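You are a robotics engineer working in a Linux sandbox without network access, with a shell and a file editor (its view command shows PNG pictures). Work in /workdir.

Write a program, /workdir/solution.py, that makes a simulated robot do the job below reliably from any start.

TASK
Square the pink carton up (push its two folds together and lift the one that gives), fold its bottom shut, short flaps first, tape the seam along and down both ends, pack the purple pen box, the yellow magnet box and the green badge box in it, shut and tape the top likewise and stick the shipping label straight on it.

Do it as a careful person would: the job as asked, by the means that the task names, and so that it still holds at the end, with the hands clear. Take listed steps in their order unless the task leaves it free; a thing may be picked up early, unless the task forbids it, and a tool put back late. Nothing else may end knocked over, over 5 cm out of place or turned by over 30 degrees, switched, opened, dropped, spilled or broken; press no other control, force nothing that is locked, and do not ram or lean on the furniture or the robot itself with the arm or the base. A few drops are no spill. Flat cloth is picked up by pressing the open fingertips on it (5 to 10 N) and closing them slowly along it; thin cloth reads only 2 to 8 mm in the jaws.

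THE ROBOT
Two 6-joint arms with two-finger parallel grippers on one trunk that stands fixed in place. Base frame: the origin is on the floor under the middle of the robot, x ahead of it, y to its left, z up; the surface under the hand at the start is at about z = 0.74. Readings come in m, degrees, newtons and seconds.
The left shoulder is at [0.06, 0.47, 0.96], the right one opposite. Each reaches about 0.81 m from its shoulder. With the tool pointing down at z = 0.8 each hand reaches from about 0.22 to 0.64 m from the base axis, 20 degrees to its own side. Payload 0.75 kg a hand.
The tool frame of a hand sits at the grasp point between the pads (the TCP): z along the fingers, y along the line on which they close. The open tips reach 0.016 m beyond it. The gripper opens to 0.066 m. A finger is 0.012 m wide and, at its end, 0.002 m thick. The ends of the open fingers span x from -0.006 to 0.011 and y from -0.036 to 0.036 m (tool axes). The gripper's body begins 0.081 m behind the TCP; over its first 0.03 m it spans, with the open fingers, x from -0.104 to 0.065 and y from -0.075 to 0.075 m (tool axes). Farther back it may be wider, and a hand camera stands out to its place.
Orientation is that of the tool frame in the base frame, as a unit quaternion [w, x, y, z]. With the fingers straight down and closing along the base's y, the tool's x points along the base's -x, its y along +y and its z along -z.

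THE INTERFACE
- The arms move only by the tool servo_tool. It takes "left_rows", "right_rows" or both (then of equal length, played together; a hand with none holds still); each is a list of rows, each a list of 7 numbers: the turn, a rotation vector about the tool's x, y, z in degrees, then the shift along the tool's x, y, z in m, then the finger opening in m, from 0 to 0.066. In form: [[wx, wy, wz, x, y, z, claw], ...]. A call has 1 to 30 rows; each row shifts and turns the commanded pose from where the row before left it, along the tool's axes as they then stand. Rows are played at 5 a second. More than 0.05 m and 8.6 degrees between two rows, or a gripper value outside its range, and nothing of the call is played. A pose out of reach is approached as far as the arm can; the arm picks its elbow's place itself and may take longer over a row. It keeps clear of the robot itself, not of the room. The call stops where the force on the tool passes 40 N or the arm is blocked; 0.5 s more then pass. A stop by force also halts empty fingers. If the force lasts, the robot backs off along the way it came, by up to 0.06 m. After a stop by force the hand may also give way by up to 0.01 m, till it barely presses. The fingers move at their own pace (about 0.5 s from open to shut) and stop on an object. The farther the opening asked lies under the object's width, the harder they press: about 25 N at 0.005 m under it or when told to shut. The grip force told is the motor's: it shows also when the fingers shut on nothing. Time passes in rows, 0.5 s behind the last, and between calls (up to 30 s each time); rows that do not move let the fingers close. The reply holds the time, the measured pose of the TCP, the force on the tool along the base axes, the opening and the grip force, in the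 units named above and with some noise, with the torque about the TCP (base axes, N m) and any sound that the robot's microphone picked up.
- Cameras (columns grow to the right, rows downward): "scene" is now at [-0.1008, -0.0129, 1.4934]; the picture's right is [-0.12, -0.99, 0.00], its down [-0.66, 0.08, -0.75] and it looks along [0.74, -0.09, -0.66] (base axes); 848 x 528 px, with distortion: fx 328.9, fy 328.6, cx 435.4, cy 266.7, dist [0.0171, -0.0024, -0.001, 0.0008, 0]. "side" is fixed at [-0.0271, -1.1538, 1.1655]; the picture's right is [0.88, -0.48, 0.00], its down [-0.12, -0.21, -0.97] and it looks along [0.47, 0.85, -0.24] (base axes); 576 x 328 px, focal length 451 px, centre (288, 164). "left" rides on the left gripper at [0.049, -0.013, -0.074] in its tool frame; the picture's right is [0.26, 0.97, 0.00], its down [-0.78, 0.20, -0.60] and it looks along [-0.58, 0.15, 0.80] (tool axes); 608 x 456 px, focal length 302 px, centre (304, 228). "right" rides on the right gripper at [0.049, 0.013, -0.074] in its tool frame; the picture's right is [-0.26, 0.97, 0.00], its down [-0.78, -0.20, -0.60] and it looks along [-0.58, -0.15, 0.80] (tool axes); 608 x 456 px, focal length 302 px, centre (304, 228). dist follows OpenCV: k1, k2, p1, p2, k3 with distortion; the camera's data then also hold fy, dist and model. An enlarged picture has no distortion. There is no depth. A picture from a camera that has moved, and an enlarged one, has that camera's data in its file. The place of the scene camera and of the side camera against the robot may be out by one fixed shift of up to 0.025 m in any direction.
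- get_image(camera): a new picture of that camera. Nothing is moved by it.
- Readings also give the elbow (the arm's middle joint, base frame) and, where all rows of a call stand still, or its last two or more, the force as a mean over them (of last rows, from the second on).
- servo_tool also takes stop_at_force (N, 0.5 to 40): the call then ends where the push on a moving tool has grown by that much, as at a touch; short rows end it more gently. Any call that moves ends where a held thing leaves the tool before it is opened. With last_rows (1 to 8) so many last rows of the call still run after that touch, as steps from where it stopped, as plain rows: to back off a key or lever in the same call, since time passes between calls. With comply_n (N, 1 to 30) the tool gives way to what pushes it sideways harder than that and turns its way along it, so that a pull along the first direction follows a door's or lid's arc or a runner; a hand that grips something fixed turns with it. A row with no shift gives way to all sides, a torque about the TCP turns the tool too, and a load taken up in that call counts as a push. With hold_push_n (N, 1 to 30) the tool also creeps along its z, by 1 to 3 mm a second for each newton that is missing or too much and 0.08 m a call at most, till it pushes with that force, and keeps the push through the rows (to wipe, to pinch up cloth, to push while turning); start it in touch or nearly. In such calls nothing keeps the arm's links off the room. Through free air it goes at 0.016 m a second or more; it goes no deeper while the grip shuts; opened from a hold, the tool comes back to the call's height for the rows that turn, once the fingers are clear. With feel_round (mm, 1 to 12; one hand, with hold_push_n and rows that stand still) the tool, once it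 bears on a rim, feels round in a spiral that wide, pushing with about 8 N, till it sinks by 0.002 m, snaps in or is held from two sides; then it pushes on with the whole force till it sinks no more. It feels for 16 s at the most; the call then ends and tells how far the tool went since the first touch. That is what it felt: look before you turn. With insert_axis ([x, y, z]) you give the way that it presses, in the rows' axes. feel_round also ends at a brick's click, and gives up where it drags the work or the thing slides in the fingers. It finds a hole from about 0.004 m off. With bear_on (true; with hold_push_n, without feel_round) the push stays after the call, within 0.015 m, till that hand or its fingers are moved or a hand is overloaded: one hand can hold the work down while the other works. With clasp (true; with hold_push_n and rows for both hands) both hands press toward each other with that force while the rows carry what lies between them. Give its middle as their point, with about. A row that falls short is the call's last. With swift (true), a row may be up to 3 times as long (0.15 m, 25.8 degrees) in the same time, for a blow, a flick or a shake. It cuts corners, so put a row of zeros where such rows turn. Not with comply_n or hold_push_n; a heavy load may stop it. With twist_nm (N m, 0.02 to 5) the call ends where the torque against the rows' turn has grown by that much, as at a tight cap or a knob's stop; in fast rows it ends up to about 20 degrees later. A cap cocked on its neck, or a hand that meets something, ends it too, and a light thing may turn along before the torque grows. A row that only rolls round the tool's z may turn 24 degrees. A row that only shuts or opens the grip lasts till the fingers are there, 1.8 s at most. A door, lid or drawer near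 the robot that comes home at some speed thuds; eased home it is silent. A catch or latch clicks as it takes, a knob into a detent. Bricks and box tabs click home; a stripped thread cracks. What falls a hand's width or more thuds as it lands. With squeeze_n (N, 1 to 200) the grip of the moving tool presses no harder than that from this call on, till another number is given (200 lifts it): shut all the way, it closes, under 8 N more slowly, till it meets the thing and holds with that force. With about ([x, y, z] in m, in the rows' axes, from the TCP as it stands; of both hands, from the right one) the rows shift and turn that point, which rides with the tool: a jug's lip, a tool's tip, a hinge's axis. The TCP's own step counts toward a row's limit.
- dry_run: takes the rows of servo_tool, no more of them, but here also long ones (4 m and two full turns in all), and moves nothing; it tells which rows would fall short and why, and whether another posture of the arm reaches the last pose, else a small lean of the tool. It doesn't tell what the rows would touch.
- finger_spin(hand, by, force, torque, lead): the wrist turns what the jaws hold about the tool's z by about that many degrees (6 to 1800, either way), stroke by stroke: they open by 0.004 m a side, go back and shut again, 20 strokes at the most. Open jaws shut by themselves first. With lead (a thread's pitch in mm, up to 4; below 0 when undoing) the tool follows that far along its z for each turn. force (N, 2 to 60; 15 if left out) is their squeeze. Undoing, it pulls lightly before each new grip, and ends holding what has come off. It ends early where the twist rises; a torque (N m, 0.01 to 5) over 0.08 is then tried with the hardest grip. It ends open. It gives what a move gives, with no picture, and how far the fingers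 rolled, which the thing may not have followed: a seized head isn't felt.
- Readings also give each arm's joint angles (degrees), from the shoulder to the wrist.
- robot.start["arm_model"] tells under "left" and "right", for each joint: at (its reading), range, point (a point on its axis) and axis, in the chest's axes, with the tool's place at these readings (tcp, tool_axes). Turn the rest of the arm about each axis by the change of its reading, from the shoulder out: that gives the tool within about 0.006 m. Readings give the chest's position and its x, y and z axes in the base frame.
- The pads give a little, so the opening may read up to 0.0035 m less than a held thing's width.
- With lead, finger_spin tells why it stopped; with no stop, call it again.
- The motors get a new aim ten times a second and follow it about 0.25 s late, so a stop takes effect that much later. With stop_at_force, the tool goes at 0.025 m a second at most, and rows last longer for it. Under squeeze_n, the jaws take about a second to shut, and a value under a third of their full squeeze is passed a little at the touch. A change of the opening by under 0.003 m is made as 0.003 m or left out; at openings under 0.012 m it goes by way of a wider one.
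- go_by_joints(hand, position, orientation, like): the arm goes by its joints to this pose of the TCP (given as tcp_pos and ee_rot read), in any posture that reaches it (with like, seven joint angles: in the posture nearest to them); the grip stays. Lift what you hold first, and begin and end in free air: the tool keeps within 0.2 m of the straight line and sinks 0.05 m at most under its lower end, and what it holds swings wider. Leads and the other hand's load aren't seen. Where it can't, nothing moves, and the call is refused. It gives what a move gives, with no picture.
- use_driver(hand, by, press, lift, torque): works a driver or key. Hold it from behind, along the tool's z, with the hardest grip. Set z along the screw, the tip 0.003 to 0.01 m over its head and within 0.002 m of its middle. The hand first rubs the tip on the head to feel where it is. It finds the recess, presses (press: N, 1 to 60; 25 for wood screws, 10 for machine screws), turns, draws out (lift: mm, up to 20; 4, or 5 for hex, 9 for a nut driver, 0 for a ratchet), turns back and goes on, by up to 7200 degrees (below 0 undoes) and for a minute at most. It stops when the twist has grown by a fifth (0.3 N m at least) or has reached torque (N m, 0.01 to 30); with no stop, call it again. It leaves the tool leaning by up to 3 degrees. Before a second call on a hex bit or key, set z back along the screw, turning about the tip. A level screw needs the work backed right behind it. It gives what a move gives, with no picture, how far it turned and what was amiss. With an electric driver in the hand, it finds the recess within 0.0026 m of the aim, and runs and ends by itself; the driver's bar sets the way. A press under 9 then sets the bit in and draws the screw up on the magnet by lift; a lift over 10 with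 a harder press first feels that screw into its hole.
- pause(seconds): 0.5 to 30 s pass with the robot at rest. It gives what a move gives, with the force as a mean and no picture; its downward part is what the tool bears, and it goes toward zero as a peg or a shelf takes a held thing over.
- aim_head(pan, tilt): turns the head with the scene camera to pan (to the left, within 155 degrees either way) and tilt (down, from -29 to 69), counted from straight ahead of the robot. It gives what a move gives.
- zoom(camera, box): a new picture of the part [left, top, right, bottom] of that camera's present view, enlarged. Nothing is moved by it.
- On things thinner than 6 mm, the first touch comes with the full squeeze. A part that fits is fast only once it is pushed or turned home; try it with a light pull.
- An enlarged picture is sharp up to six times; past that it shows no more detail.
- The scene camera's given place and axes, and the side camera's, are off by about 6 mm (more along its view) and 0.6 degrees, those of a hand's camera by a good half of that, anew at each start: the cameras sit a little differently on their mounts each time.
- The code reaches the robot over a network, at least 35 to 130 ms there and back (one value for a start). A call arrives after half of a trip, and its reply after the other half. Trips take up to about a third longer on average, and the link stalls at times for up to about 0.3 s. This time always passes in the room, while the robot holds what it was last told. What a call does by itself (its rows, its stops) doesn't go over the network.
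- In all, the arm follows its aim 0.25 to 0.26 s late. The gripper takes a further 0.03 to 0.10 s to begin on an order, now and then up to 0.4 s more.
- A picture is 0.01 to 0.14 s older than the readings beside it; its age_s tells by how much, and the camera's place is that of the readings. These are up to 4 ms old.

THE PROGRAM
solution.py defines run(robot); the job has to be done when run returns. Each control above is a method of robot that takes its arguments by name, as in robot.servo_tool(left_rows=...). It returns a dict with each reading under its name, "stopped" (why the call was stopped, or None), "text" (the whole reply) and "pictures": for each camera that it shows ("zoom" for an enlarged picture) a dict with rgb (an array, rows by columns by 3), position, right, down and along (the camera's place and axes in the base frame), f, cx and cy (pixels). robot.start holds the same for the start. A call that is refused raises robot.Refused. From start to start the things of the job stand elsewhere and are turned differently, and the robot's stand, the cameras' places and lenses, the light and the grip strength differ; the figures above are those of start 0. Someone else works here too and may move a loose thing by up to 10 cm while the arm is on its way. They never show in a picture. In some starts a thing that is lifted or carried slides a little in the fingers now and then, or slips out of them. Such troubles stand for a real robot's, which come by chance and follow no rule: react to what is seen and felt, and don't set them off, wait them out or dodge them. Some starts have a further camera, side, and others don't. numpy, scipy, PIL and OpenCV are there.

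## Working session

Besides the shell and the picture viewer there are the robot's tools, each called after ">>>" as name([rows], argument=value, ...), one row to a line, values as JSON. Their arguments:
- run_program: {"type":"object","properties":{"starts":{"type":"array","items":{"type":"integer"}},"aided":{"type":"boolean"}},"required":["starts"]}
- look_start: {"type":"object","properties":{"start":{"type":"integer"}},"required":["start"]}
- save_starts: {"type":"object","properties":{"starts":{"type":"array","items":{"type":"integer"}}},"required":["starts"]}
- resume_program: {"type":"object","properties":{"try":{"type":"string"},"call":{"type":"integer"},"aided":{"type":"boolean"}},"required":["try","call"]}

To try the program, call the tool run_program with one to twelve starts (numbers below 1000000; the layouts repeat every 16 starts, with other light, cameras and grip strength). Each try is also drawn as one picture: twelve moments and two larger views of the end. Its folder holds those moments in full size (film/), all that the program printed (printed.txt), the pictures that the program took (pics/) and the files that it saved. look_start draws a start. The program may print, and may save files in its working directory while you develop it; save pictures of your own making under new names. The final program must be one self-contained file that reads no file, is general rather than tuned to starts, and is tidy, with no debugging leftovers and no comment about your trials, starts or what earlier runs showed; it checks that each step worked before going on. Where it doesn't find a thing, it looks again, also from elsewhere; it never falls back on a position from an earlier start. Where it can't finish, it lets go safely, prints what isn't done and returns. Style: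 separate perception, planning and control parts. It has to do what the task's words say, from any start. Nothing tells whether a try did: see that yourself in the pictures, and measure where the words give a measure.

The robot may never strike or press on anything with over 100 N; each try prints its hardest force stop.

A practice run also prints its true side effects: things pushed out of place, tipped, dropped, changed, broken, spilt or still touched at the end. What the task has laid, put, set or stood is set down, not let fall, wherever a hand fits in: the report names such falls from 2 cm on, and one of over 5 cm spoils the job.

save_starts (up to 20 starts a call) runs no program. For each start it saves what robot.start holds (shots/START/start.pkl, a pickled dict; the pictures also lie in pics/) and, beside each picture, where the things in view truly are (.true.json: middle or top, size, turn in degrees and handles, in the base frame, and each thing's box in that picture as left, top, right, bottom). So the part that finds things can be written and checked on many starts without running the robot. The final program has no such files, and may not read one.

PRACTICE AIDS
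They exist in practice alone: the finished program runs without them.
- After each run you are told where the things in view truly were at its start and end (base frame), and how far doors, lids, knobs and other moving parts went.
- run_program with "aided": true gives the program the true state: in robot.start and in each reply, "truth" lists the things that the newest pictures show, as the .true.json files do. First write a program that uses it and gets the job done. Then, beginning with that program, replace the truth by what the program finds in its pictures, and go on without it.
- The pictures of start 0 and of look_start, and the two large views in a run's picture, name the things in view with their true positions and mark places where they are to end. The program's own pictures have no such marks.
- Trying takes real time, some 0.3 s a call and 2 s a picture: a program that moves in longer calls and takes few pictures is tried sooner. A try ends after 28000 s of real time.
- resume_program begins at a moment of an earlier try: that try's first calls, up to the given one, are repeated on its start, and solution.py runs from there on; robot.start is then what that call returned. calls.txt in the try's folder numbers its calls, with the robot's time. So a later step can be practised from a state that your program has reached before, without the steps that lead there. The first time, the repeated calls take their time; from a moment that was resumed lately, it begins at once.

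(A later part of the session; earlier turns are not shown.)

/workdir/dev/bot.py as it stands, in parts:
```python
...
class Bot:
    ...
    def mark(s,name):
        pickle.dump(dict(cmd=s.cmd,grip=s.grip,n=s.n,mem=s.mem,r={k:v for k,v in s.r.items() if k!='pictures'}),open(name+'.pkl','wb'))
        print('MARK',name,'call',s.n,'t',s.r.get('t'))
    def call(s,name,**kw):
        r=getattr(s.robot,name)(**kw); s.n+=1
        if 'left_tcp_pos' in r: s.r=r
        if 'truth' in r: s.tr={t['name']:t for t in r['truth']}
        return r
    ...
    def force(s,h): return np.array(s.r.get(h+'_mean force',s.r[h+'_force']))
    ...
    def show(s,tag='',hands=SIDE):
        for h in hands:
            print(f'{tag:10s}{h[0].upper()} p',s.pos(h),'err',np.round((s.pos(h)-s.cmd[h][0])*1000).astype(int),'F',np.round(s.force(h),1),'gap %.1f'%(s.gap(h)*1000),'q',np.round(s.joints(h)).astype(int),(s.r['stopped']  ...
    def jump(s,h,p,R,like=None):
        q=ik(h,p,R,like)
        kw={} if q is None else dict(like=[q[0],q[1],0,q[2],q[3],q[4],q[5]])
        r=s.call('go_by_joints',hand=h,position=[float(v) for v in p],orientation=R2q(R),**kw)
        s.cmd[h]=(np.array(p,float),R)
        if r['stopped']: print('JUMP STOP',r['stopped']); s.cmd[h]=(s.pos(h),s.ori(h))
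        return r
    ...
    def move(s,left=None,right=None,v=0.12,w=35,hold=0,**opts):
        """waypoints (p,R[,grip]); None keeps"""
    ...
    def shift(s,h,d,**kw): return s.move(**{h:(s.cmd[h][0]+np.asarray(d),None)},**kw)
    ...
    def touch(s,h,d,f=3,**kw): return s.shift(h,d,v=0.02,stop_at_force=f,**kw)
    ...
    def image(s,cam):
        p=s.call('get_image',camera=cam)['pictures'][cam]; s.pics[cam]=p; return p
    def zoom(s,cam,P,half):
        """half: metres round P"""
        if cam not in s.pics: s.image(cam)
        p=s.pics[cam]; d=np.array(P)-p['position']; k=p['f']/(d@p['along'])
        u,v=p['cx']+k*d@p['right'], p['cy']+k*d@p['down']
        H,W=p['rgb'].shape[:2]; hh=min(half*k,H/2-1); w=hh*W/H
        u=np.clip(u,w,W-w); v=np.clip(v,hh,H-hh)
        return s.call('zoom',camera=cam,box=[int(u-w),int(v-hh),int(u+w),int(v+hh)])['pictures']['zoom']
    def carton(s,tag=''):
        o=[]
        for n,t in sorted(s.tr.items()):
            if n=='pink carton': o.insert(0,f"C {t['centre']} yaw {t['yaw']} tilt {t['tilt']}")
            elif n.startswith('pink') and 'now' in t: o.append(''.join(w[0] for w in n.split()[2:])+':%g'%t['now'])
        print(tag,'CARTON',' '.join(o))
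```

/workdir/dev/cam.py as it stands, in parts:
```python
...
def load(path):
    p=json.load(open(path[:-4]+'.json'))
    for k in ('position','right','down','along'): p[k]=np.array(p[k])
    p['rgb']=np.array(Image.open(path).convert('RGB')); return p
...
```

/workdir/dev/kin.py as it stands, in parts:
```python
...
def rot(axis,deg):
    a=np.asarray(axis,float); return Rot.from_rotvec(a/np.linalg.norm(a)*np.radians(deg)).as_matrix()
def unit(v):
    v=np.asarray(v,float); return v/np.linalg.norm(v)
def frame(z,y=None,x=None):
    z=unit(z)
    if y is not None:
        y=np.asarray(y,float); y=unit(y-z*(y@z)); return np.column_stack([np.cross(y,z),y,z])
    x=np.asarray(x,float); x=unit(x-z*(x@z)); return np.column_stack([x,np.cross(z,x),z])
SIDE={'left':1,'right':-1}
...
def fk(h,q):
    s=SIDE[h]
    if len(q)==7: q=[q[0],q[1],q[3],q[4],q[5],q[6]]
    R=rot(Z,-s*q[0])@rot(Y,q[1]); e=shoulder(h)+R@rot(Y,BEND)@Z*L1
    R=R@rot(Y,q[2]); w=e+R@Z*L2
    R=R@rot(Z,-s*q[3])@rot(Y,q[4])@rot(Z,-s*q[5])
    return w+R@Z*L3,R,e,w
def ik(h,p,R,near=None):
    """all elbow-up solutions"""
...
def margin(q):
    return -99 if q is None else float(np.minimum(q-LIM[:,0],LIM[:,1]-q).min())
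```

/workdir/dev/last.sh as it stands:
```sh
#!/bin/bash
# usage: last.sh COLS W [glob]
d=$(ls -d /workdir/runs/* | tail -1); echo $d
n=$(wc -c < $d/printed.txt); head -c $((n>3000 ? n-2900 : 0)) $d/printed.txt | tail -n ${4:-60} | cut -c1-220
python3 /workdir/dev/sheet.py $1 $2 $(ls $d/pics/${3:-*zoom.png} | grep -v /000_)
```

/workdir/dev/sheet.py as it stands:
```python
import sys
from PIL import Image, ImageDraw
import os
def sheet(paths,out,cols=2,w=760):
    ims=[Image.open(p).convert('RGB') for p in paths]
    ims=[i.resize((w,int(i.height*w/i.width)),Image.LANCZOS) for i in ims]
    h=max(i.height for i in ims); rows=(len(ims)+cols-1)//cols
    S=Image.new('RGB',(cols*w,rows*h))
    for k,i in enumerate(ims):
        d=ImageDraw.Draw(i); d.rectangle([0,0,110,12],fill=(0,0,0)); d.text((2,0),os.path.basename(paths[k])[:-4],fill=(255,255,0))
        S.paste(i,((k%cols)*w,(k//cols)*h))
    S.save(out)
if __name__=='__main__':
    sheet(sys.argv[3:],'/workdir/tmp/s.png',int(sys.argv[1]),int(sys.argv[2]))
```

View /workdir/tmp/s.png

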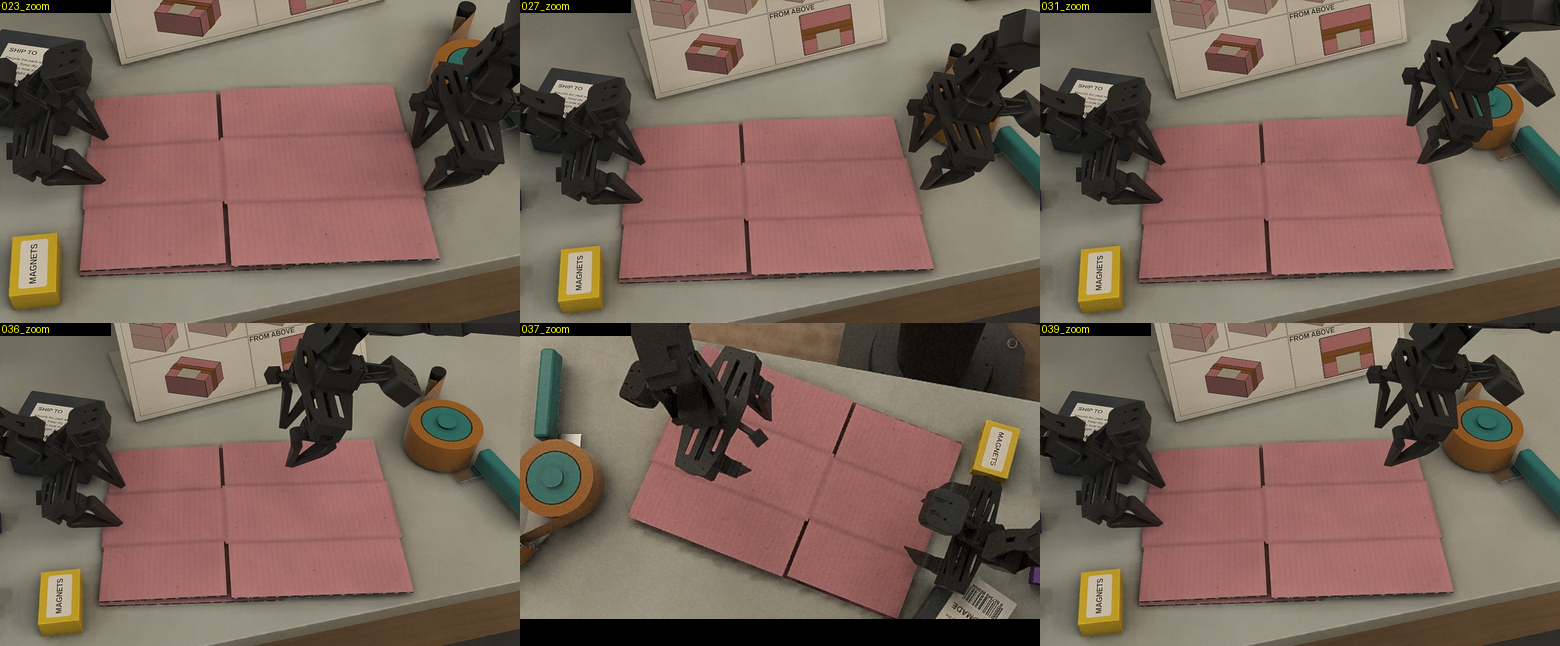

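```bash
cd /workdir; cat > dev/geo.py <<'EOF'
from kin import *
def boxpts(lo,hi,step=0.012):
    ax=[np.linspace(a,b,max(2,int(np.ceil((b-a)/step))+1)) for a,b in zip(lo,hi)]
    G=np.stack(np.meshgrid(*ax,indexing='ij'),-1).reshape(-1,3)
    return G[(np.isclose(G,lo)|np.isclose(G,hi)).any(1)]
_cache={}
def handparts(h,gap):
    key=(h,round(gap,3))
    if key in _cache: return _cache[key]
    parts={}
    # z, x lo, x hi, inner y, outer y (from the tip's inner face)
    prof=np.array([[0.016,-0.004,0.009,0,0.002],[0,-0.011,0.014,0.002,0.010],[-0.02,-0.02,0.021,0.004,0.020],[-0.036,-0.028,0.027,0.006,0.026],[-0.052,-0.028,0.027,0.008,0.028],[-0.058,-0.021,0.021,0.008,0.028],[-0.072,-0.021,0.021,0.008,0.028]])
    F=[]
    for z in np.linspace(0.016,-0.072,15):
        a=[np.interp(-z,-prof[:,0],prof[:,k]) for k in range(1,5)]
        for s in (-1,1):
            for x in np.linspace(a[0],a[1],4):
                for y in a[2:]: F.append([x,s*(gap/2+y),z])
    F=np.array(F); parts['tip']=F[F[:,2]>-0.001]; parts['finger']=F[F[:,2]<=-0.001]
    parts['rail']=np.vstack([boxpts([-0.022,-0.076,-0.10],[0.022,0.076,-0.072]),boxpts([-0.038,-0.035,-0.10],[0.034,0.035,-0.085])])
    yc=-0.013*SIDE[h]
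    parts['cam']=boxpts([0.04,yc-0.013,-0.088],[0.065,yc+0.013,-0.063])
    D=boxpts([-0.021,-0.022,-0.012],[0.021,0.022,0.012])@rot(Y,30).T+[-0.086,0,-0.111]
    parts['d405']=np.vstack([D,boxpts([-0.075,-0.012,-0.135],[-0.04,0.012,-0.115])])
    parts['motor']=np.vstack([boxpts([-0.042,-0.02,-0.135],[0.02,0.02,-0.10]),boxpts([-0.035,-0.035,-0.215],[0.035,0.035,-0.135],0.02)])
    _cache[key]=parts; return parts
def armpts(h,p,R,gap,near=None):
    out={k:p+v@R.T for k,v in handparts(h,gap).items()}
    q=ik(h,p,R,near)
    if q is not None:
        _,_,e,w=fk(h,q); d=unit(e-w); a=unit(np.cross(d,Z+1e-3)); c=np.cross(d,a)
        ring=np.array([a*np.cos(t)+c*np.sin(t) for t in np.arange(8)*np.pi/4])
        out['forearm']=np.vstack([w+d*s+ring*(0.038 if s<0.11 else 0.025) for s in np.arange(0,0.3,0.025)])
    return out,q
class Box:
    def __init__(s,c,R,size): s.c=np.array(c,float); s.R=R if np.ndim(R) else rot(Z,R); s.h=np.array(size,float)/2
    def dist(s,P):
        d=np.abs((P-s.c)@s.R)-s.h
        return np.linalg.norm(np.maximum(d,0),axis=1)+np.minimum(d.max(1),0)
    def pts(s,step=0.012): return s.c+boxpts(-s.h,s.h,step)@s.R.T
    def moved(s,p,R): return Box(p+R@s.c,R@s.R,s.h*2)
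class Cyl:
    def __init__(s,c,R,r,hh): s.c=np.array(c,float); s.R=R; s.r=r; s.hh=hh
    def dist(s,P):
        L=(P-s.c)@s.R; d=np.stack([np.hypot(L[:,0],L[:,1])-s.r,np.abs(L[:,2])-s.hh],1)
        return np.linalg.norm(np.maximum(d,0),axis=1)+np.minimum(d.max(1),0)
    def pts(s,step=0.012):
        return s.c+np.array([[s.r*np.cos(t),s.r*np.sin(t),z] for t in np.linspace(0,2*np.pi,max(10,int(6.3*s.r/step)),endpoint=False) for z in np.linspace(-s.hh,s.hh,5)])@s.R.T
    def moved(s,p,R): return Cyl(p+R@s.c,R@s.R,s.r,s.hh)
I3=np.eye(3)
GUN={'roller':Cyl([0,0,0],I3,0.012,0.026),'roll':Cyl([-0.107,0.0615,0],I3,0.054,0.025),'handle':Box([-0.235,0.033,0],I3,[0.12,0.024,0.038]),
     'blade':Box([-0.015,0.019,0],I3,[0.004,0.014,0.05]),'plate':Box([-0.10,0.035,-0.028],I3,[0.19,0.05,0.003])}
GUN_P,GUN_R=np.array([0.642,-0.541,0.769]),rot(Z,10)
def gun_at(p,R): return {k:v.moved(p,R) for k,v in GUN.items()}
def room(tr=None):
    o={'table':Box([0.62,-0.1,0.69],I3,[0.7,1.6,0.1]),'card':Box([0.871,-0.289,0.873],rot(Z,-8)@rot(Y,27),[0.005,0.42,0.3])}
    o.update(gun_at(GUN_P,GUN_R))
    for n,t in (tr or {}).items():
        if n.endswith(' box'): o[n]=Box(t['centre'],t['yaw'],t['size'])
        if n=='shipping label':
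            R=rot(Z,t['yaw']); o['feeder']=Box(np.array(t['centre'])+R@[0,0.026,-0.038],R,[0.12,0.118,0.075]); o['label']=Box(t['centre'],R,[0.076,0.114,0.002])
    return o
def clear(parts,obs,lim=0.015,skip=()):
    out=[]
    for a,P in parts.items():
        for n,o in obs.items():
            if (a,n) in skip: continue
            d=o.dist(P).min()
            if d<lim: out.append((round(d*1000),a,n))
    return sorted(out)
def between(A,B):
    from scipy.spatial import cKDTree
    best=(9,)
    for b,Q in B.items():
        t=cKDTree(Q)
        for a,P in A.items(): best=min(best,(t.query(P)[0].min(),a,b))
    return (round(best[0]*1000),)+best[1:]
def draw(groups,out='/workdir/tmp/s.png',scale=700,c=(0.42,-0.15,0.9)):
    from PIL import Image,ImageDraw
    W=520; im=Image.new('RGB',(3*W,W*len(groups)),'white'); d=ImageDraw.Draw(im)
    for r,g in enumerate(groups):
        for k,(u,v) in enumerate([(-Y,-X),(-Y,-Z),(X,-Z)]):
            for P,col in g:
                for x,y in zip((P-c)@u*scale,(P-c)@v*scale):
                    if abs(x)<W/2 and abs(y)<W/2: d.rectangle([k*W+W/2+x,r*W+W/2+y,k*W+W/2+x+1,r*W+W/2+y+1],fill=col)
    im.save(out)
EOF
cat > tmp/t4.py <<'EOF'
import sys; sys.path.insert(0,'/workdir/dev')
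from geo import *
import json,os
def truth(i):
    d={}
    for c in ['scene','left','right','side']:
        for t in json.load(open(f'/workdir/shots/{i}/pics/000_{c}.true.json'))['things']: d[t['name']]=t
    return d
for c,yaw in [([0.41,-0.15,0.74],-97),([0.42,-0.16,0.74],-100)]:
  c=np.array(c); u=rot(Z,yaw)@X
  LF=c-u*0.122; H0=c+u*0.12; RF=H0+u*0.172; print(LF,RF)
  RL=frame(u*np.sin(np.radians(40))-Z*np.cos(np.radians(40)),x=-u)
  RR=frame(-u*np.sin(np.radians(15))-Z*np.cos(np.radians(15)),x=-u)
  pl=LF-u*0.008-RL[:,2]*0.016+Z*0.006; pr=RF+u*0.02-RR[:,2]*0.016+Z*0.002
  for i in range(16):
    o=room(truth(i)); del o['table']
    A,q=armpts('left',pl,RL,0.066); B,q2=armpts('right',pr,RR,0.066)
    print(i,clear(A,o,0.01)[:3],clear(B,o,0.01))
EOF
python3 tmp/t4.py
```

```text
[ 0.42486806 -0.02890937  0.74      ] [ 0.37441415 -0.43982348  0.74      ]
0 [] []
1 [(5, 'finger', 'yellow magnet box'), (7, 'finger', 'purple pen box'), (8, 'cam', 'purple pen box')] []
2 [] []
3 [(-8, 'finger', 'yellow magnet box'), (0, 'finger', 'green badge box'), (4, 'cam', 'green badge box')] []
4 [(-11, 'cam', 'green badge box'), (6, 'finger', 'yellow magnet box')] []
5 [(1, 'cam', 'yellow magnet box')] []
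6 [(-6, 'finger', 'green badge box')] []
7 [(-6, 'finger', 'yellow magnet box')] []
8 [(-4, 'finger', 'purple pen box'), (6, 'cam', 'purple pen box')] []
9 [(5, 'cam', 'yellow magnet box')] []
10 [(-7, 'cam', 'yellow magnet box')] []
11 [] []
12 [(3, 'cam', 'green badge box')] []
13 [] []
14 [(-14, 'finger', 'yellow magnet box'), (0, 'tip', 'yellow magnet box'), (4, 'cam', 'yellow magnet box')] []
15 [(-8, 'finger', 'yellow magnet box'), (1, 'finger', 'green badge box'), (8, 'cam', 'yellow magnet box')] []
[ 0.44118508 -0.03985345  0.74      ] [ 0.36929473 -0.44756386  0.74      ]
0 [(-1, 'cam', 'green badge box')] []
1 [(-5, 'cam', 'purple pen box')] []
2 [] []
3 [(-11, 'cam', 'green badge box'), (-4, 'finger', 'yellow magnet box')] []
4 [(-10, 'cam', 'green badge box')] []
5 [(-1, 'cam', 'yellow magnet box')] []
6 [(1, 'finger', 'green badge box')] []
7 [(1, 'finger', 'yellow magnet box')] []
8 [(3, 'finger', 'purple pen box')] []
9 [] []
10 [(-7, 'cam', 'yellow magnet box')] []
11 [] []
12 [(0, 'cam', 'green badge box')] []
13 [] []
14 [(-11, 'finger', 'yellow magnet box')] []
15 [(-11, 'cam', 'green badge box'), (-4, 'finger', 'yellow magnet box')] []
```

```bash
cd /workdir
cat > solution.py <<'EOF'
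import sys; sys.path.insert(0,'/workdir/dev')
from bot import *
def lean(d,deg): return d*np.sin(np.radians(deg))-Z*np.cos(np.radians(deg))
def run(robot):
    b=Bot(robot)
    b.call('aim_head',pan=-12,tilt=48); b.image('scene'); b.image('side')
    c=np.array([0.47,-0.055,0.74]); u=rot(Z,-90)@X
    R=frame(-Z,y=-u); p=c+u*0.085+Z*0.03
    b.jump('right',p+Z*0.05,R); b.touch('right',-Z*0.07,4); b.show('on',['right'])
    b.move(right=(None,None),hold=3,hold_push_n=6)
    c=np.array([0.41,-0.15,0.74]); u=rot(Z,-97)@X; a=np.cross(Z,u)
    p=c+u*0.085; p[2]=b.cmd['right'][0][2]
    b.move(right=(p,frame(-Z,y=-u)),v=0.05,hold=2,hold_push_n=6); b.show('dragged',['right'])
    b.shift('right',Z*0.08); b.image('scene'); b.carton()
    t=b.tr['pink carton']; c=np.array(t['centre'])*[1,1,0]+Z*0.74; u=rot(Z,t['yaw'])@X
    LF=c-u*0.122; H0=c+u*0.12; RF=H0+u*0.172
    RL=frame(lean(u,40),x=-u); RR=frame(lean(-u,15),x=-u)
    pl=LF-u*0.02-RL[:,2]*0.016; pr=RF+u*0.02-RR[:,2]*0.016
    b.jump('left',pl+Z*0.08,RL); b.move(right=(pr+Z*0.08,RR))
    b.move((pl+Z*0.025,None),(pr+Z*0.025,None))
    b.touch('left',-Z*0.04,5); b.touch('right',-Z*0.04,5)
    b.move((b.cmd['left'][0]-Z*0.001,None),(b.cmd['right'][0]+Z*0.002,None))
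    b.shift('left',u*0.018); b.show('l in')
    for i in range(9):
        b.shift('right',-u*0.006,hold=2); b.show('push',['right'])
        if b.force('right')@u>8: break
    b.zoom('scene',c+u*0.08,0.2); b.carton()
    b.mark('pushed')
    p0=b.cmd['right'][0]
    for th in [10,20,30,45,60,75,90]:
        t=np.radians(th); d=(np.cos(t)-1)*u*0.17+Z*np.sin(t)*0.17*(1-th/90*0.15)
        b.move(right=(p0+d,None),v=0.05,hold=2); b.show('th %d'%th,['right'])
        if th in (20,45,90): b.zoom('scene',c+u*0.08+Z*0.05,0.22); b.carton()
    b.zoom('side',c+u*0.08+Z*0.05,0.2)
    b.mark('square')
    b.shift('right',u*0.08,v=0.04); b.zoom('scene',c+u*0.08+Z*0.05,0.22); b.carton()
    b.call('pause',seconds=10); b.image('scene'); b.carton()
EOF
```

```text
(no output)
```

>>> run_program(starts=[13], aided=true)

```text
start 13: the program ran to its end; ended at 60 s after 41 calls; force stops 0; side effects: none; picture: runs/009_start13/film.png
truly, at the start (base frame, m): pink carton middle [0.47, -0.055, 0.742], turned -90.0 degrees; purple pen box middle [0.456, 0.25, 0.755], turned 31.0 degrees; pink carton inside top [0.425, -0.055, 0.828], turned -90.0 degrees; yellow magnet box middle [0.355, 0.136, 0.756], turned 7.0 degrees; green badge box middle [0.515, 0.128, 0.758], turned -87.0 degrees; shipping label middle [0.6, 0.17, 0.815], turned -90.0 degrees; pink carton left bottom flap middle [0.38, -0.02, 0.749], turned to 0.0 degrees (shut 90.0, open 0.0); pink carton front bottom flap middle [0.376, -0.055, 0.742], turned to 0.0 degrees (shut 90.0, open 0.0); label feeder middle [0.626, 0.17, 0.777], turned -90.0 degrees; pink carton back bottom flap middle [0.376, -0.225, 0.752], turned to 0.0 degrees (shut 90.0, open 0.0); pink carton left wall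 middle [0.47, -0.02, 0.749], turned to 2.0 degrees (shut 90.0, open 0.0); pink carton right bottom flap middle [0.38, -0.26, 0.745], turned to -0.0 degrees (shut 90.0, open 0.0); pink carton back wall middle [0.47, -0.225, 0.752], turned to 178.0 degrees (shut 90.0, open 0.0); pink carton right wall middle [0.47, -0.26, 0.745], turned to 2.0 degrees (shut 90.0, open 0.0); pink carton left top flap middle [0.56, -0.02, 0.749], turned to 0.0 degrees (shut 90.0, open 0.0); pink carton front top flap middle [0.564, -0.055, 0.742], turned to 0.0 degrees (shut 90.0, open 0.0)
truly, at the end (base frame, m): pink carton middle [0.384, -0.134, 0.742], turned -82.0 degrees; purple pen box middle [0.456, 0.25, 0.755], turned 31.0 degrees; pink carton inside top [0.339, -0.141, 0.828], turned -82.0 degrees; yellow magnet box middle [0.355, 0.136, 0.756], turned 7.0 degrees; green badge box middle [0.515, 0.128, 0.758], turned -87.0 degrees; shipping label middle [0.6, 0.17, 0.815], turned -90.0 degrees; pink carton left wall middle [0.379, -0.099, 0.749], turned to 2.0 degrees (shut 90.0, open 0.0); pink carton left bottom flap middle [0.29, -0.112, 0.749], turned to 0.0 degrees (shut 90.0, open 0.0); pink carton left top flap middle [0.468, -0.086, 0.749], turned to 0.0 degrees (shut 90.0, open 0.0); pink carton front bottom flap middle [0.291, -0.148, 0.742], turned to -0.0 degrees (shut 90.0, open 0.0); pink carton front top flap middle [0.476, -0.121, 0.742], turned to -0.0 degrees (shut 90.0, open 0.0); pink carton back wall middle [0.408, -0.302, 0.752], turned to 178.0 degrees (shut 90.0, open 0.0); pink carton right wall middle [0.413, -0.337, 0.745], turned to 2.0 degrees (shut 90.0, open 0.0); pink carton back top flap middle [0.501, -0.289, 0.752], turned to 0.0 degrees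 (shut 90.0, open 0.0); pink carton back bottom flap middle [0.315, -0.316, 0.752], turned to 0.0 degrees (shut 90.0, open 0.0); pink carton right bottom flap middle [0.324, -0.35, 0.745], turned to -0.0 degrees (shut 90.0, open 0.0)
truly, parts that move: pink carton left bottom flap turns from 90 (shut) to 0 (open) degrees: 0 at the start, 0 to 0 on the way, 0 at the end; pink carton front bottom flap turns from 90 (shut) to 0 (open) degrees: 0 at the start, 0 to 0 on the way, -0 at the end; pink carton back bottom flap turns from 90 (shut) to 0 (open) degrees: 0 at the start, 0 to 0 on the way, 0 at the end; pink carton left wall turns from 90 (shut) to 0 (open) degrees: 2 at the start, 2 to 2 on the way, 2 at the end; pink carton right bottom flap turns from 90 (shut) to 0 (open) degrees: -0 at the start, -0 to -0 on the way, -0 at the end; pink carton back wall turns from 90 (shut) to 0 (open) degrees: 178 at the start, 178 to 178 on the way, 178 at the end; pink carton right wall turns from 90 (shut) to 0 (open) degrees: 2 at the start, 2 to 2 on the way, 2 at the end; pink carton left top flap turns from 90 (shut) to 0 (open) degrees: 0 at the start, 0 to 0 on the way, 0 at the end
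-2. ] gap 66.0 q [ -4  26 114  21  45  62] 
push      R p [ 0.428 -0.44   0.782] err [ 1 -3  0] F [ 2.6 -0.6 -1.5] gap 66.0 q [ -3  26 114  21  45  63] 
push      R p [ 0.429 -0.433  0.782] err [ 2 -2  0] F [ 1.8 -0.4 -1. ] gap 66.0 q [ -2  26 114  21  45  64] 
push      R p [ 0.428 -0.428  0.782] err [ 2 -2  0] F [ 2.4 -0.3 -1.5] gap 66.0 q [ -1  26 114  22  45  65] 
push      R p [ 0.427 -0.421  0.782] err [ 3 -2  0] F [ 2.7 -0.3 -1.5] gap 66.0 q [  0  26 115  22  44  65] 
push      R p [ 0.426 -0.415  0.782] err [ 2 -1  1] F [ 2.7 -0.1 -1.5] gap 66.0 q [  0  25 115  22  44  66] 
push      R p [ 0.425 -0.409  0.782] err [ 2 -2  0] F [ 2.3  0.1 -1.5] gap 66.0 q [  1  25 115  22  44  67] 
push      R p [ 0.424 -0.403  0.782] err [ 2 -2  0] F [ 2.5 -0.3 -1.4] gap 66.0 q [  2  25 115  22  44  68] 
push      R p [ 0.424 -0.398  0.783] err [ 2 -2  1] F [ 2.5  0.2 -1.5] gap 66.0 q [  3  25 115  22  43  68] 
push      R p [ 0.423 -0.392  0.783] err [ 3 -2  1] F [ 2.9 -0.  -1.8] gap 66.0 q [  4  25 115  22  43  69] 
 CARTON C [0.384, -0.134, 0.742] yaw -82.0 tilt 0 bbf:0 btf:0 bw:178 fbf:-0 lbf:0 ltf:0 lw:2 rbf:-0 rw:2
MARK pushed call 26 t 33.6
th 10     R p [ 0.42  -0.389  0.809] err [ 0 -2 -2] F [ 0.7 -0.2 -1.5] gap 66.0 q [  4  21 115  21  47  72] 
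th 20     R p [ 0.417 -0.382  0.835] err [-3 -3 -3] F [-0.2 -0.1 -1.9] gap 66.0 q [  6  17 115  20  51  75] 
 CARTON C [0.384, -0.134, 0.742] yaw -82.0 tilt 0 bbf:0 btf:0 bw:178 fbf:-0 lbf:0 ltf:0 lw:2 rbf:-0 rw:2
th 30     R p [ 0.415 -0.37   0.86 ] err [-2 -2 -3] F [ 0.2 -0.1 -2. ] gap 66.0 q [  8  14 114  19  54  79] 
th 45     R p [ 0.412 -0.344  0.891] err [-2 -3 -2] F [-0.2 -0.4 -1.6] gap 66.0 q [ 12  11 111  18  59  85] 
 CARTON C [0.384, -0.134, 0.742] yaw -82.0 tilt 0 bbf:0 btf:0 bw:178 fbf:-0 ftf:-0 lbf:0 ltf:0 lw:2 rbf:-0 rw:2
th 60     R p [ 0.408 -0.31   0.91 ] err [-1 -4 -4] F [ 0.3 -0.3 -2.1] gap 66.0 q [ 17  10 108  17  61  91] 
th 75     R p [ 0.403 -0.269  0.926] err [ 0 -4  0] F [-0.9 -0.9 -1.1] gap 66.0 q [ 23  10 105  16  62  98] 
th 90     R p [ 0.398 -0.228  0.929] err [ 0 -6  3] F [-2.5 -1.8 -0.1] gap 66.0 q [ 29  12 102  15  62 105] 
 CARTON C [0.384, -0.134, 0.742] yaw -82.0 tilt 0 bbf:0 btf:0 bw:178 fbf:-0 ftf:-0 lbf:0 ltf:0 lw:2 rbf:-0 rw:2
MARK square call 37 t 46.7
 CARTON C [0.384, -0.134, 0.742] yaw -82.0 tilt 0 bbf:0 btf:0 bw:178 fbf:-0 ftf:-0 lbf:0 ltf:0 lw:2 rbf:-0 rw:2
 CARTON C [0.384, -0.134, 0.742] yaw -82.0 tilt 0 bbf:0 btf:0 bw:178 fbf:-0 ftf:-0 lbf:0 ltf:0 lw:2 rbf:-0 rw:2
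```

```bash
cd /workdir; dev/last.sh 3 520
```

```text
/workdir/runs/009_start13
on        R p [ 0.469 -0.142  0.77 ] err [0 0 0] F [-0.1  0.3  1.3] gap 66.0 q [39 49 70  0 62 39] stopped in row 14 (right hand): the force on the tool changed by as much as was 
```

View /workdir/tmp/s.png

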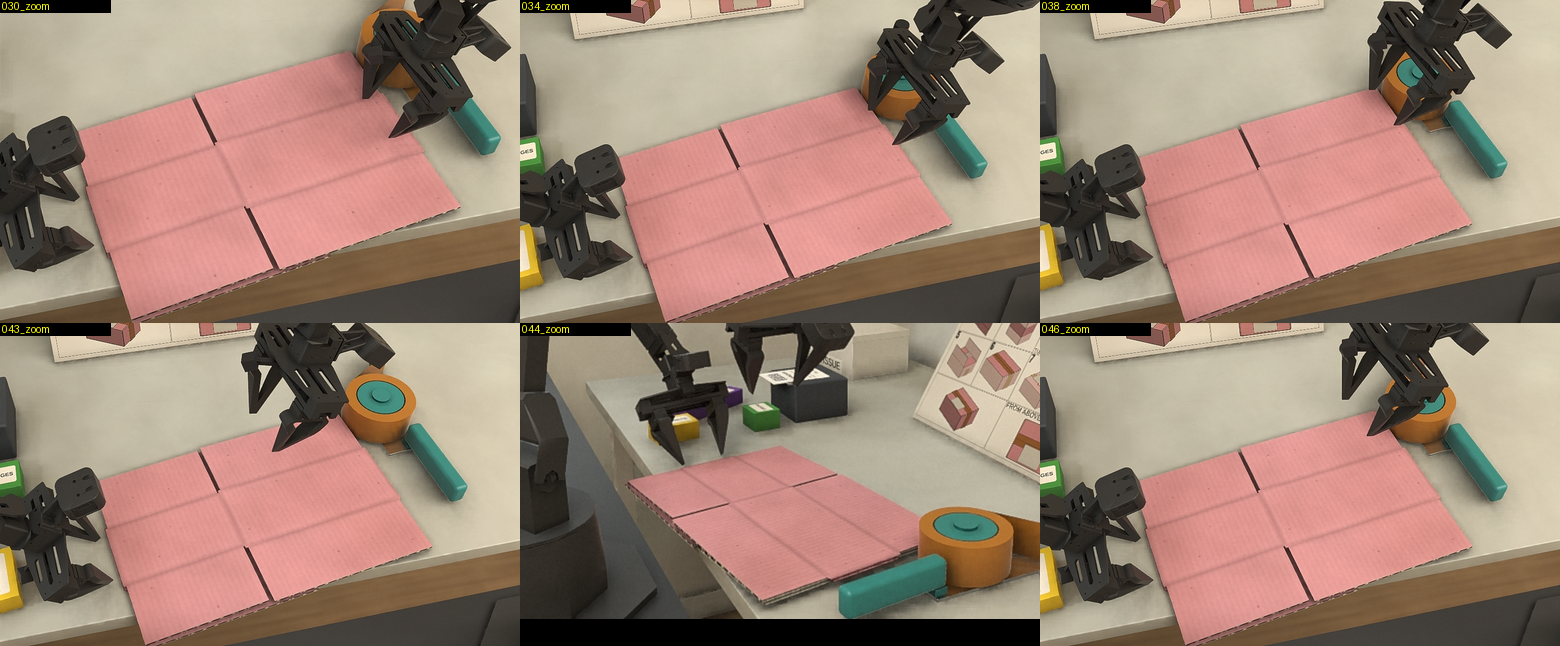

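```bash
cd /workdir
cat >> dev/geo.py <<'EOF'
def truth(i):
    import json; d={}
    for c in ['scene','left','right','side']:
        for t in json.load(open(f'/workdir/shots/{i}/pics/000_{c}.true.json'))['things']: d[t['name']]=t
    if 'pink carton' not in d:
        t=d['pink carton inside']; d['pink carton']=dict(centre=list(np.array(t['top'])+rot(Z,t['yaw'])@Y*0.0445),yaw=t['yaw'])
    return d
def lean(d,deg): return np.asarray(d)*np.sin(np.radians(deg))-Z*np.cos(np.radians(deg))
EOF
cat > tmp/t4.py <<'EOF'
import sys; sys.path.insert(0,'/workdir/dev')
from geo import *
np.set_printoptions(precision=3,suppress=True)
for i in range(16):
  T=truth(i); c=np.array(T['pink carton']['centre']); c[2]=0.74; u=rot(Z,T['pink carton']['yaw'])@X
  LF=c-u*0.122; H0=c+u*0.12; RF=H0+u*0.172
  RL=frame(lean(u,25),x=-u); RR=frame(lean(-u,10),x=-u)
  pl=LF-u*0.015-RL[:,2]*0.016+Z*0.006; pr=RF+u*0.02-RR[:,2]*0.016+Z*0.002
  o=room(T); del o['table']
  A,q=armpts('left',pl,RL,0.066); B,q2=armpts('right',pr,RR,0.066)
  print(i,LF[:2],RF[:2],round(margin(q)),clear(A,o,0.012)[:2],clear(B,o,0.012)[:2])
EOF
python3 tmp/t4.py
```

```text
0 [0.493 0.011] [ 0.464 -0.402] 10 [(2, 'finger', 'green badge box'), (11, 'tip', 'green badge box')] [(-11, 'finger', 'roll')]
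1 [ 0.469 -0.002] [ 0.498 -0.415] 15 [(7, 'finger', 'purple pen box'), (8, 'rail', 'label')] [(-13, 'finger', 'roll'), (1, 'tip', 'roll')]
2 [ 0.403 -0.014] [ 0.552 -0.401] 24 [] [(-18, 'finger', 'roll'), (0, 'tip', 'roll')]
3 [ 0.497 -0.006] [ 0.518 -0.42 ] 9 [(1, 'finger', 'green badge box')] [(-9, 'finger', 'roll'), (3, 'tip', 'roll')]
4 [0.385 0.006] [ 0.471 -0.399] 28 [(-3, 'finger', 'yellow magnet box'), (-1, 'finger', 'green badge box')] [(-1, 'finger', 'roll')]
5 [ 0.384 -0.001] [ 0.442 -0.411] 26 [] [(-7, 'finger', 'roll')]
6 [ 0.371 -0.021] [ 0.584 -0.376] 27 [(-5, 'finger', 'green badge box'), (10, 'tip', 'green badge box')] [(3, 'finger', 'roll')]
7 [ 0.388 -0.028] [ 0.46  -0.436] 23 [(-3, 'finger', 'yellow magnet box'), (9, 'tip', 'yellow magnet box')] [(-23, 'finger', 'roll'), (-9, 'tip', 'roll')]
8 [ 0.386 -0.025] [ 0.593 -0.384] 25 [(1, 'finger', 'purple pen box')] [(3, 'finger', 'roll')]
9 [ 0.494 -0.011] [ 0.415 -0.417] 2 [(-2, 'finger', 'feeder'), (2, 'rail', 'feeder')] [(11, 'finger', 'roll')]
10 [0.482 0.006] [ 0.46  -0.408] 12 [(-1, 'finger', 'yellow magnet box')] [(-13, 'finger', 'roll'), (9, 'tip', 'roll')]
11 [0.476 0.037] [ 0.425 -0.374] 16 [] []
12 [0.477 0.061] [ 0.47  -0.353] 20 [(-2, 'finger', 'green badge box'), (-2, 'tip', 'green badge box')] []
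13 [0.47  0.067] [ 0.47  -0.347] 22 [(-10, 'finger', 'green badge box'), (0, 'rail', 'label')] []
14 [ 0.503 -0.019] [ 0.51  -0.433] 5 [] [(-22, 'finger', 'roll'), (-9, 'tip', 'roll')]
15 [0.47  0.017] [ 0.47  -0.397] 17 [(-3, 'tip', 'green badge box'), (-1, 'finger', 'green badge box')] [(-7, 'finger', 'roll')]
```

```bash
cd /workdir; cat > solution.py <<'EOF'
import sys; sys.path.insert(0,'/workdir/dev')
from bot import *
from geo import *
def run(robot):
    b=Bot(robot)
    b.call('aim_head',pan=-12,tilt=48); b.image('scene'); b.image('side')
    c=np.array([0.461,-0.084,0.74]); u=rot(Z,-97)@X; a=np.cross(Z,u)
    LF=c-u*0.122; H0=c+u*0.12; RF=H0+u*0.172
    RL=frame(lean(u,25),x=-u); RR=frame(lean(-u,10),x=-u)
    pl=LF-u*0.018-RL[:,2]*0.016; pr=RF+u*0.02-RR[:,2]*0.016
    b.jump('left',pl+Z*0.08,RL); b.jump('right',pr+Z*0.08,RR)
    b.move((pl+Z*0.028,None),(pr+Z*0.025,None))
    b.touch('left',-Z*0.04,5); b.touch('right',-Z*0.04,5)
    b.move((b.cmd['left'][0]-Z*0.001,None),(b.cmd['right'][0]+Z*0.002,None))
    b.shift('left',u*0.018); b.show('l in')
    b.shift('right',-u*0.012)
    for i in range(6):
        b.shift('right',-u*0.005,hold=2); b.show('push',['right'])
        if b.force('right')@u>8: break
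    b.zoom('scene',c+u*0.08,0.2); b.carton()
    b.mark('pushed')
    p0=b.cmd['right'][0]; l0=b.cmd['left'][0]
    for th in [10,20,30,45,60,75,90]:
        t=np.radians(th); d=(np.cos(t)-1)*u*0.17+Z*np.sin(t)*0.17*(1-th/90*0.15); s=u*0.07*min(1,th/60)**2
        b.move((l0+s,frame(lean(u,25+22*min(1,th/60)**2),x=-u)),(p0+d+s,None),v=0.05,hold=2); b.show('th %d'%th,['right'])
        if th in (20,45,90): b.zoom('scene',c+u*0.08+Z*0.05,0.22); b.carton()
    b.zoom('side',c+u*0.08+Z*0.05,0.2)
    b.mark('square')
    b.shift('right',u*0.06,v=0.04); b.zoom('scene',c+u*0.08+Z*0.05,0.22); b.carton()
    b.call('pause',seconds=10); b.image('scene'); b.carton()
EOF
```

```text
(no output)
```

>>> run_program(starts=[11], aided=true)

```text
start 11: the program ran to its end; ended at 45 s after 33 calls; force stops 0; side effects: order carton right is still touched; order carton left is still touched; picture: runs/010_start11/film.png
truly, at the start (base frame, m): pink carton middle [0.461, -0.084, 0.742], turned -97.0 degrees; purple pen box middle [0.489, 0.245, 0.755], turned -160.0 degrees; pink carton inside top [0.417, -0.079, 0.828], turned -97.0 degrees; yellow magnet box middle [0.353, 0.112, 0.756], turned 101.0 degrees; green badge box middle [0.497, 0.152, 0.758], turned 174.0 degrees; shipping label middle [0.648, 0.115, 0.815], turned -118.0 degrees; pink carton front bottom flap middle [0.368, -0.073, 0.742], turned to 0.0 degrees (shut 90.0, open 0.0); pink carton left bottom flap middle [0.376, -0.038, 0.749], turned to 0.0 degrees (shut 90.0, open 0.0); pink carton back bottom flap middle [0.347, -0.241, 0.752], turned to 0.0 degrees (shut 90.0, open 0.0); pink carton left wall middle [0.466, -0.05, 0.749], turned to 2.0 degrees (shut 90.0, open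 0.0); pink carton back wall middle [0.44, -0.253, 0.752], turned to 178.0 degrees (shut 90.0, open 0.0); pink carton left top flap middle [0.555, -0.061, 0.749], turned to 0.0 degrees (shut 90.0, open 0.0); pink carton front top flap middle [0.554, -0.096, 0.742], turned to 0.0 degrees (shut 90.0, open 0.0); pink carton back top flap middle [0.533, -0.265, 0.752], turned to 0.0 degrees (shut 90.0, open 0.0)
truly, at the end (base frame, m): pink carton middle [0.459, -0.148, 0.747], turned -98.0 degrees; purple pen box middle [0.489, 0.245, 0.755], turned -160.0 degrees; pink carton inside top [0.415, -0.143, 0.834], turned -98.0 degrees; yellow magnet box middle [0.353, 0.112, 0.756], turned 101.0 degrees; green badge box middle [0.481, 0.144, 0.758], turned 172.0 degrees; shipping label middle [0.648, 0.115, 0.815], turned -118.0 degrees; pink carton right wall middle [0.44, -0.285, 0.83], turned to 79.5 degrees (shut 90.0, open 0.0); pink carton left wall middle [0.473, -0.044, 0.835], turned to 79.5 degrees (shut 90.0, open 0.0); pink carton right bottom flap middle [0.351, -0.273, 0.83], turned to -0.0 degrees (shut 90.0, open 0.0); pink carton left bottom flap middle [0.384, -0.032, 0.835], turned to 0.0 degrees (shut 90.0, open 0.0); pink carton right top flap middle [0.529, -0.297, 0.83], turned to 0.1 degrees (shut 90.0, open 0.0); pink carton left top flap middle [0.562, -0.056, 0.835], turned to 0.0 degrees (shut 90.0, open 0.0); pink carton back wall middle [0.454, -0.181, 0.918], turned to 100.5 degrees (shut 90.0, open 0.0); pink carton front bottom flap middle [0.366, -0.135, 0.748], turned to 1.1 degrees (shut 90.0, open 0.0); pink carton back bottom flap middle [0.362, -0.169, 0.918], turned to 0.0 degrees (shut 90.0, open 0.0); pink carton front top flap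 middle [0.552, -0.16, 0.747], turned to 0.2 degrees (shut 90.0, open 0.0)
truly, parts that move: pink carton front bottom flap turns from 90 (shut) to 0 (open) degrees: 0 at the start, 0 to 1.1 on the way, 1.1 at the end; pink carton left bottom flap turns from 90 (shut) to 0 (open) degrees: 0 at the start, 0 to 0 on the way, 0 at the end; pink carton back bottom flap turns from 90 (shut) to 0 (open) degrees: 0 at the start, 0 to 0 on the way, 0 at the end; pink carton left wall turns from 90 (shut) to 0 (open) degrees: 2 at the start, 2 to 94.3 on the way, 79.5 at the end; pink carton back wall turns from 90 (shut) to 0 (open) degrees: 178 at the start, 85.8 to 178 on the way, 100.5 at the end; pink carton left top flap turns from 90 (shut) to 0 (open) degrees: 0 at the start, 0 to 0 on the way, 0 at the end; pink carton front top flap turns from 90 (shut) to 0 (open) degrees: 0 at the start, 0 to 0.2 on the way, 0.2 at the end; pink carton back top flap turns from 90 (shut) to 0 (open) degrees: 0 at the start, 0 to 0 on the way, 0 at the end
l in      L p [0.474 0.049 0.762] err [2 2 2] F [-3.1  2.8  1.3] gap 66.1 q [ 38  55  62  26  54 -73] 
l in      R p [ 0.421 -0.396  0.759] err [-2  0 -1] F [0.7 1.5 0.2] gap 66.1 q [  6  27 118  17  35  89] 
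push      R p [ 0.422 -0.383  0.76 ] err [-3 -4  0] F [-2.7 -1.   0.8] gap 66.1 q [  8  27 117  17  35  92] 
push      R p [ 0.424 -0.38   0.761] err [-2 -6  0] F [-2.6 -2.   0.6] gap 66.1 q [  9  27 117  17  35  93] 
push      R p [ 0.424 -0.378  0.76 ] err [-2 -9 -1] F [-3.2 -3.1  1.2] gap 65.8 q [  9  27 117  16  35  93] 
push      R p [ 0.426 -0.375  0.76 ] err [ -1 -11   0] F [-3.4 -4.6  0.9] gap 65.8 q [ 10  28 116  16  35  94] 
push      R p [ 0.426 -0.373  0.76 ] err [ -2 -14   0] F [-3.6 -5.4  0. ] gap 66.1 q [ 10  28 116  16  35  95] 
push      R p [ 0.426 -0.37   0.76 ] err [ -2 -16   0] F [-3.8 -7.1  2.8] gap 65.8 q [ 10  28 116  16  35  96] 
 CARTON C [0.471, -0.07, 0.742] yaw -99.0 tilt 0 bbf:0 btf:0 bw:178 fbf:0 ftf:-0 lbf:0 ltf:0 lw:2 rbf:-0
MARK pushed call 18 t 19.7
th 10     R p [ 0.423 -0.368  0.781] err [ -6 -15  -9] F [-0.2 -4.9 -2. ] gap 66.1 q [ 11  25 116  14  40  98] 
th 20     R p [ 0.425 -0.369  0.807] err [ -4 -17  -9] F [-1.  -6.9 -1.9] gap 66.1 q [ 11  21 114  13  44 100] 
 CARTON C [0.472, -0.073, 0.756] yaw -99.0 tilt 6 bbf:0 btf:0 bw:178 fbf:-0 ftf:0.2 lbf:0 ltf:0 lw:2 rbf:-0
th 30     R p [ 0.426 -0.369  0.83 ] err [ -3 -20 -11] F [-0.9 -8.6 -0.8] gap 66.1 q [ 11  18 114  12  48 102] 
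th 45     R p [ 0.429 -0.371  0.861] err [ -1 -27 -10] F [ -1.1 -13.2   0.8] gap 66.1 q [ 11  15 111  10  53 104] 
 CARTON C [0.479, -0.084, 0.774] yaw -100.0 tilt 14 bbf:0 btf:0 bw:178 fbf:-0 ftf:0.2 lbf:0 ltf:0 lw:2 rbf:-0
th 60     R p [ 0.432 -0.364  0.888] err [  2 -24  -4] F [-1.1 -9.2  5.9] gap 66.1 q [ 12  12 109  10  57 106] 
th 75     R p [ 0.444 -0.317  0.917] err [  9 -18  13] F [ -3.5 -10.1  18.3] gap 66.1 q [ 18  12 103   9  60 112] 
th 90     R p [ 0.445 -0.268  0.907] err [  4 -13   2] F [-1.  -5.4  3.1] gap 66.1 q [ 24  17  98   9  61 118] 
 CARTON C [0.467, -0.138, 0.748] yaw -99.0 tilt 3 bbf:0 btf:0 bw:85.8 fbf:1.1 lbf:0 ltf:0 lw:94.3 rbf:-0 rtf:0.1 rw:94.3
MARK square call 29 t 32.0
 CARTON C [0.46, -0.146, 0.747] yaw -98.0 tilt 1 bbf:0 bw:100.4 fbf:1.1 ftf:0.2 lbf:0 ltf:0 lw:79.6 rbf:-0 rtf:0.1 rw:79.6
 CARTON C [0.459, -0.148, 0.747] yaw -98.0 tilt 1 bbf:0 bw:100.5 fbf:1.1 ftf:0.2 lbf:0 ltf:0 lw:79.5 rbf:-0 rtf:0.1 rw:79.5
```

```bash
cd /workdir; dev/last.sh 3 520
```

```text
/workdir/runs/010_start11
```

View /workdir/tmp/s.png

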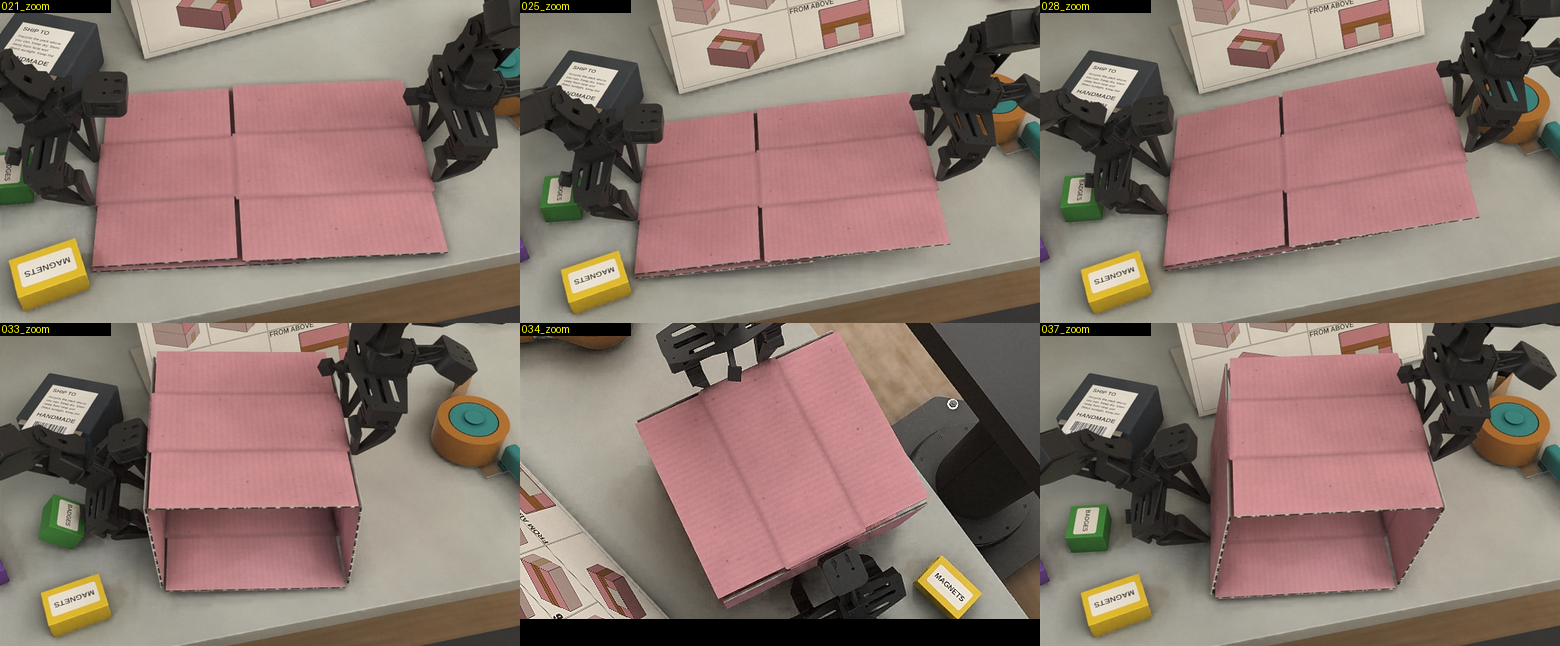

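```bash
cd /workdir
cat > solution.py <<'EOF'
import sys; sys.path.insert(0,'/workdir/dev')
from bot import *
from geo import *
def run(robot):
    b=Bot(robot,'/workdir/runs/010_start11/square.pkl')
    u=rot(Z,-99)@X; c=np.array([0.467,-0.138,0.82])
    p0=b.cmd['right'][0]
    b.move(right=(p0+u*0.08-Z*0.02,None),v=0.04); b.move(right=(p0+u*0.13-Z*0.04,None),v=0.04); b.show('off'); b.zoom('scene',c,0.22); b.carton()
    b.call('pause',seconds=15); b.image('side'); b.carton()
    for d in (0.0,0.03,0.06):
        b.move(right=(p0-u*d,None),v=0.04,hold=2); b.show('in'); b.zoom('scene',c,0.22); b.carton()
        if d==0: b.call('pause',seconds=10)
        b.move(right=(p0+u*0.10-Z*0.02,None),v=0.04); b.zoom('scene',c,0.22); b.carton('free')
EOF
```

```text
(no output)
```

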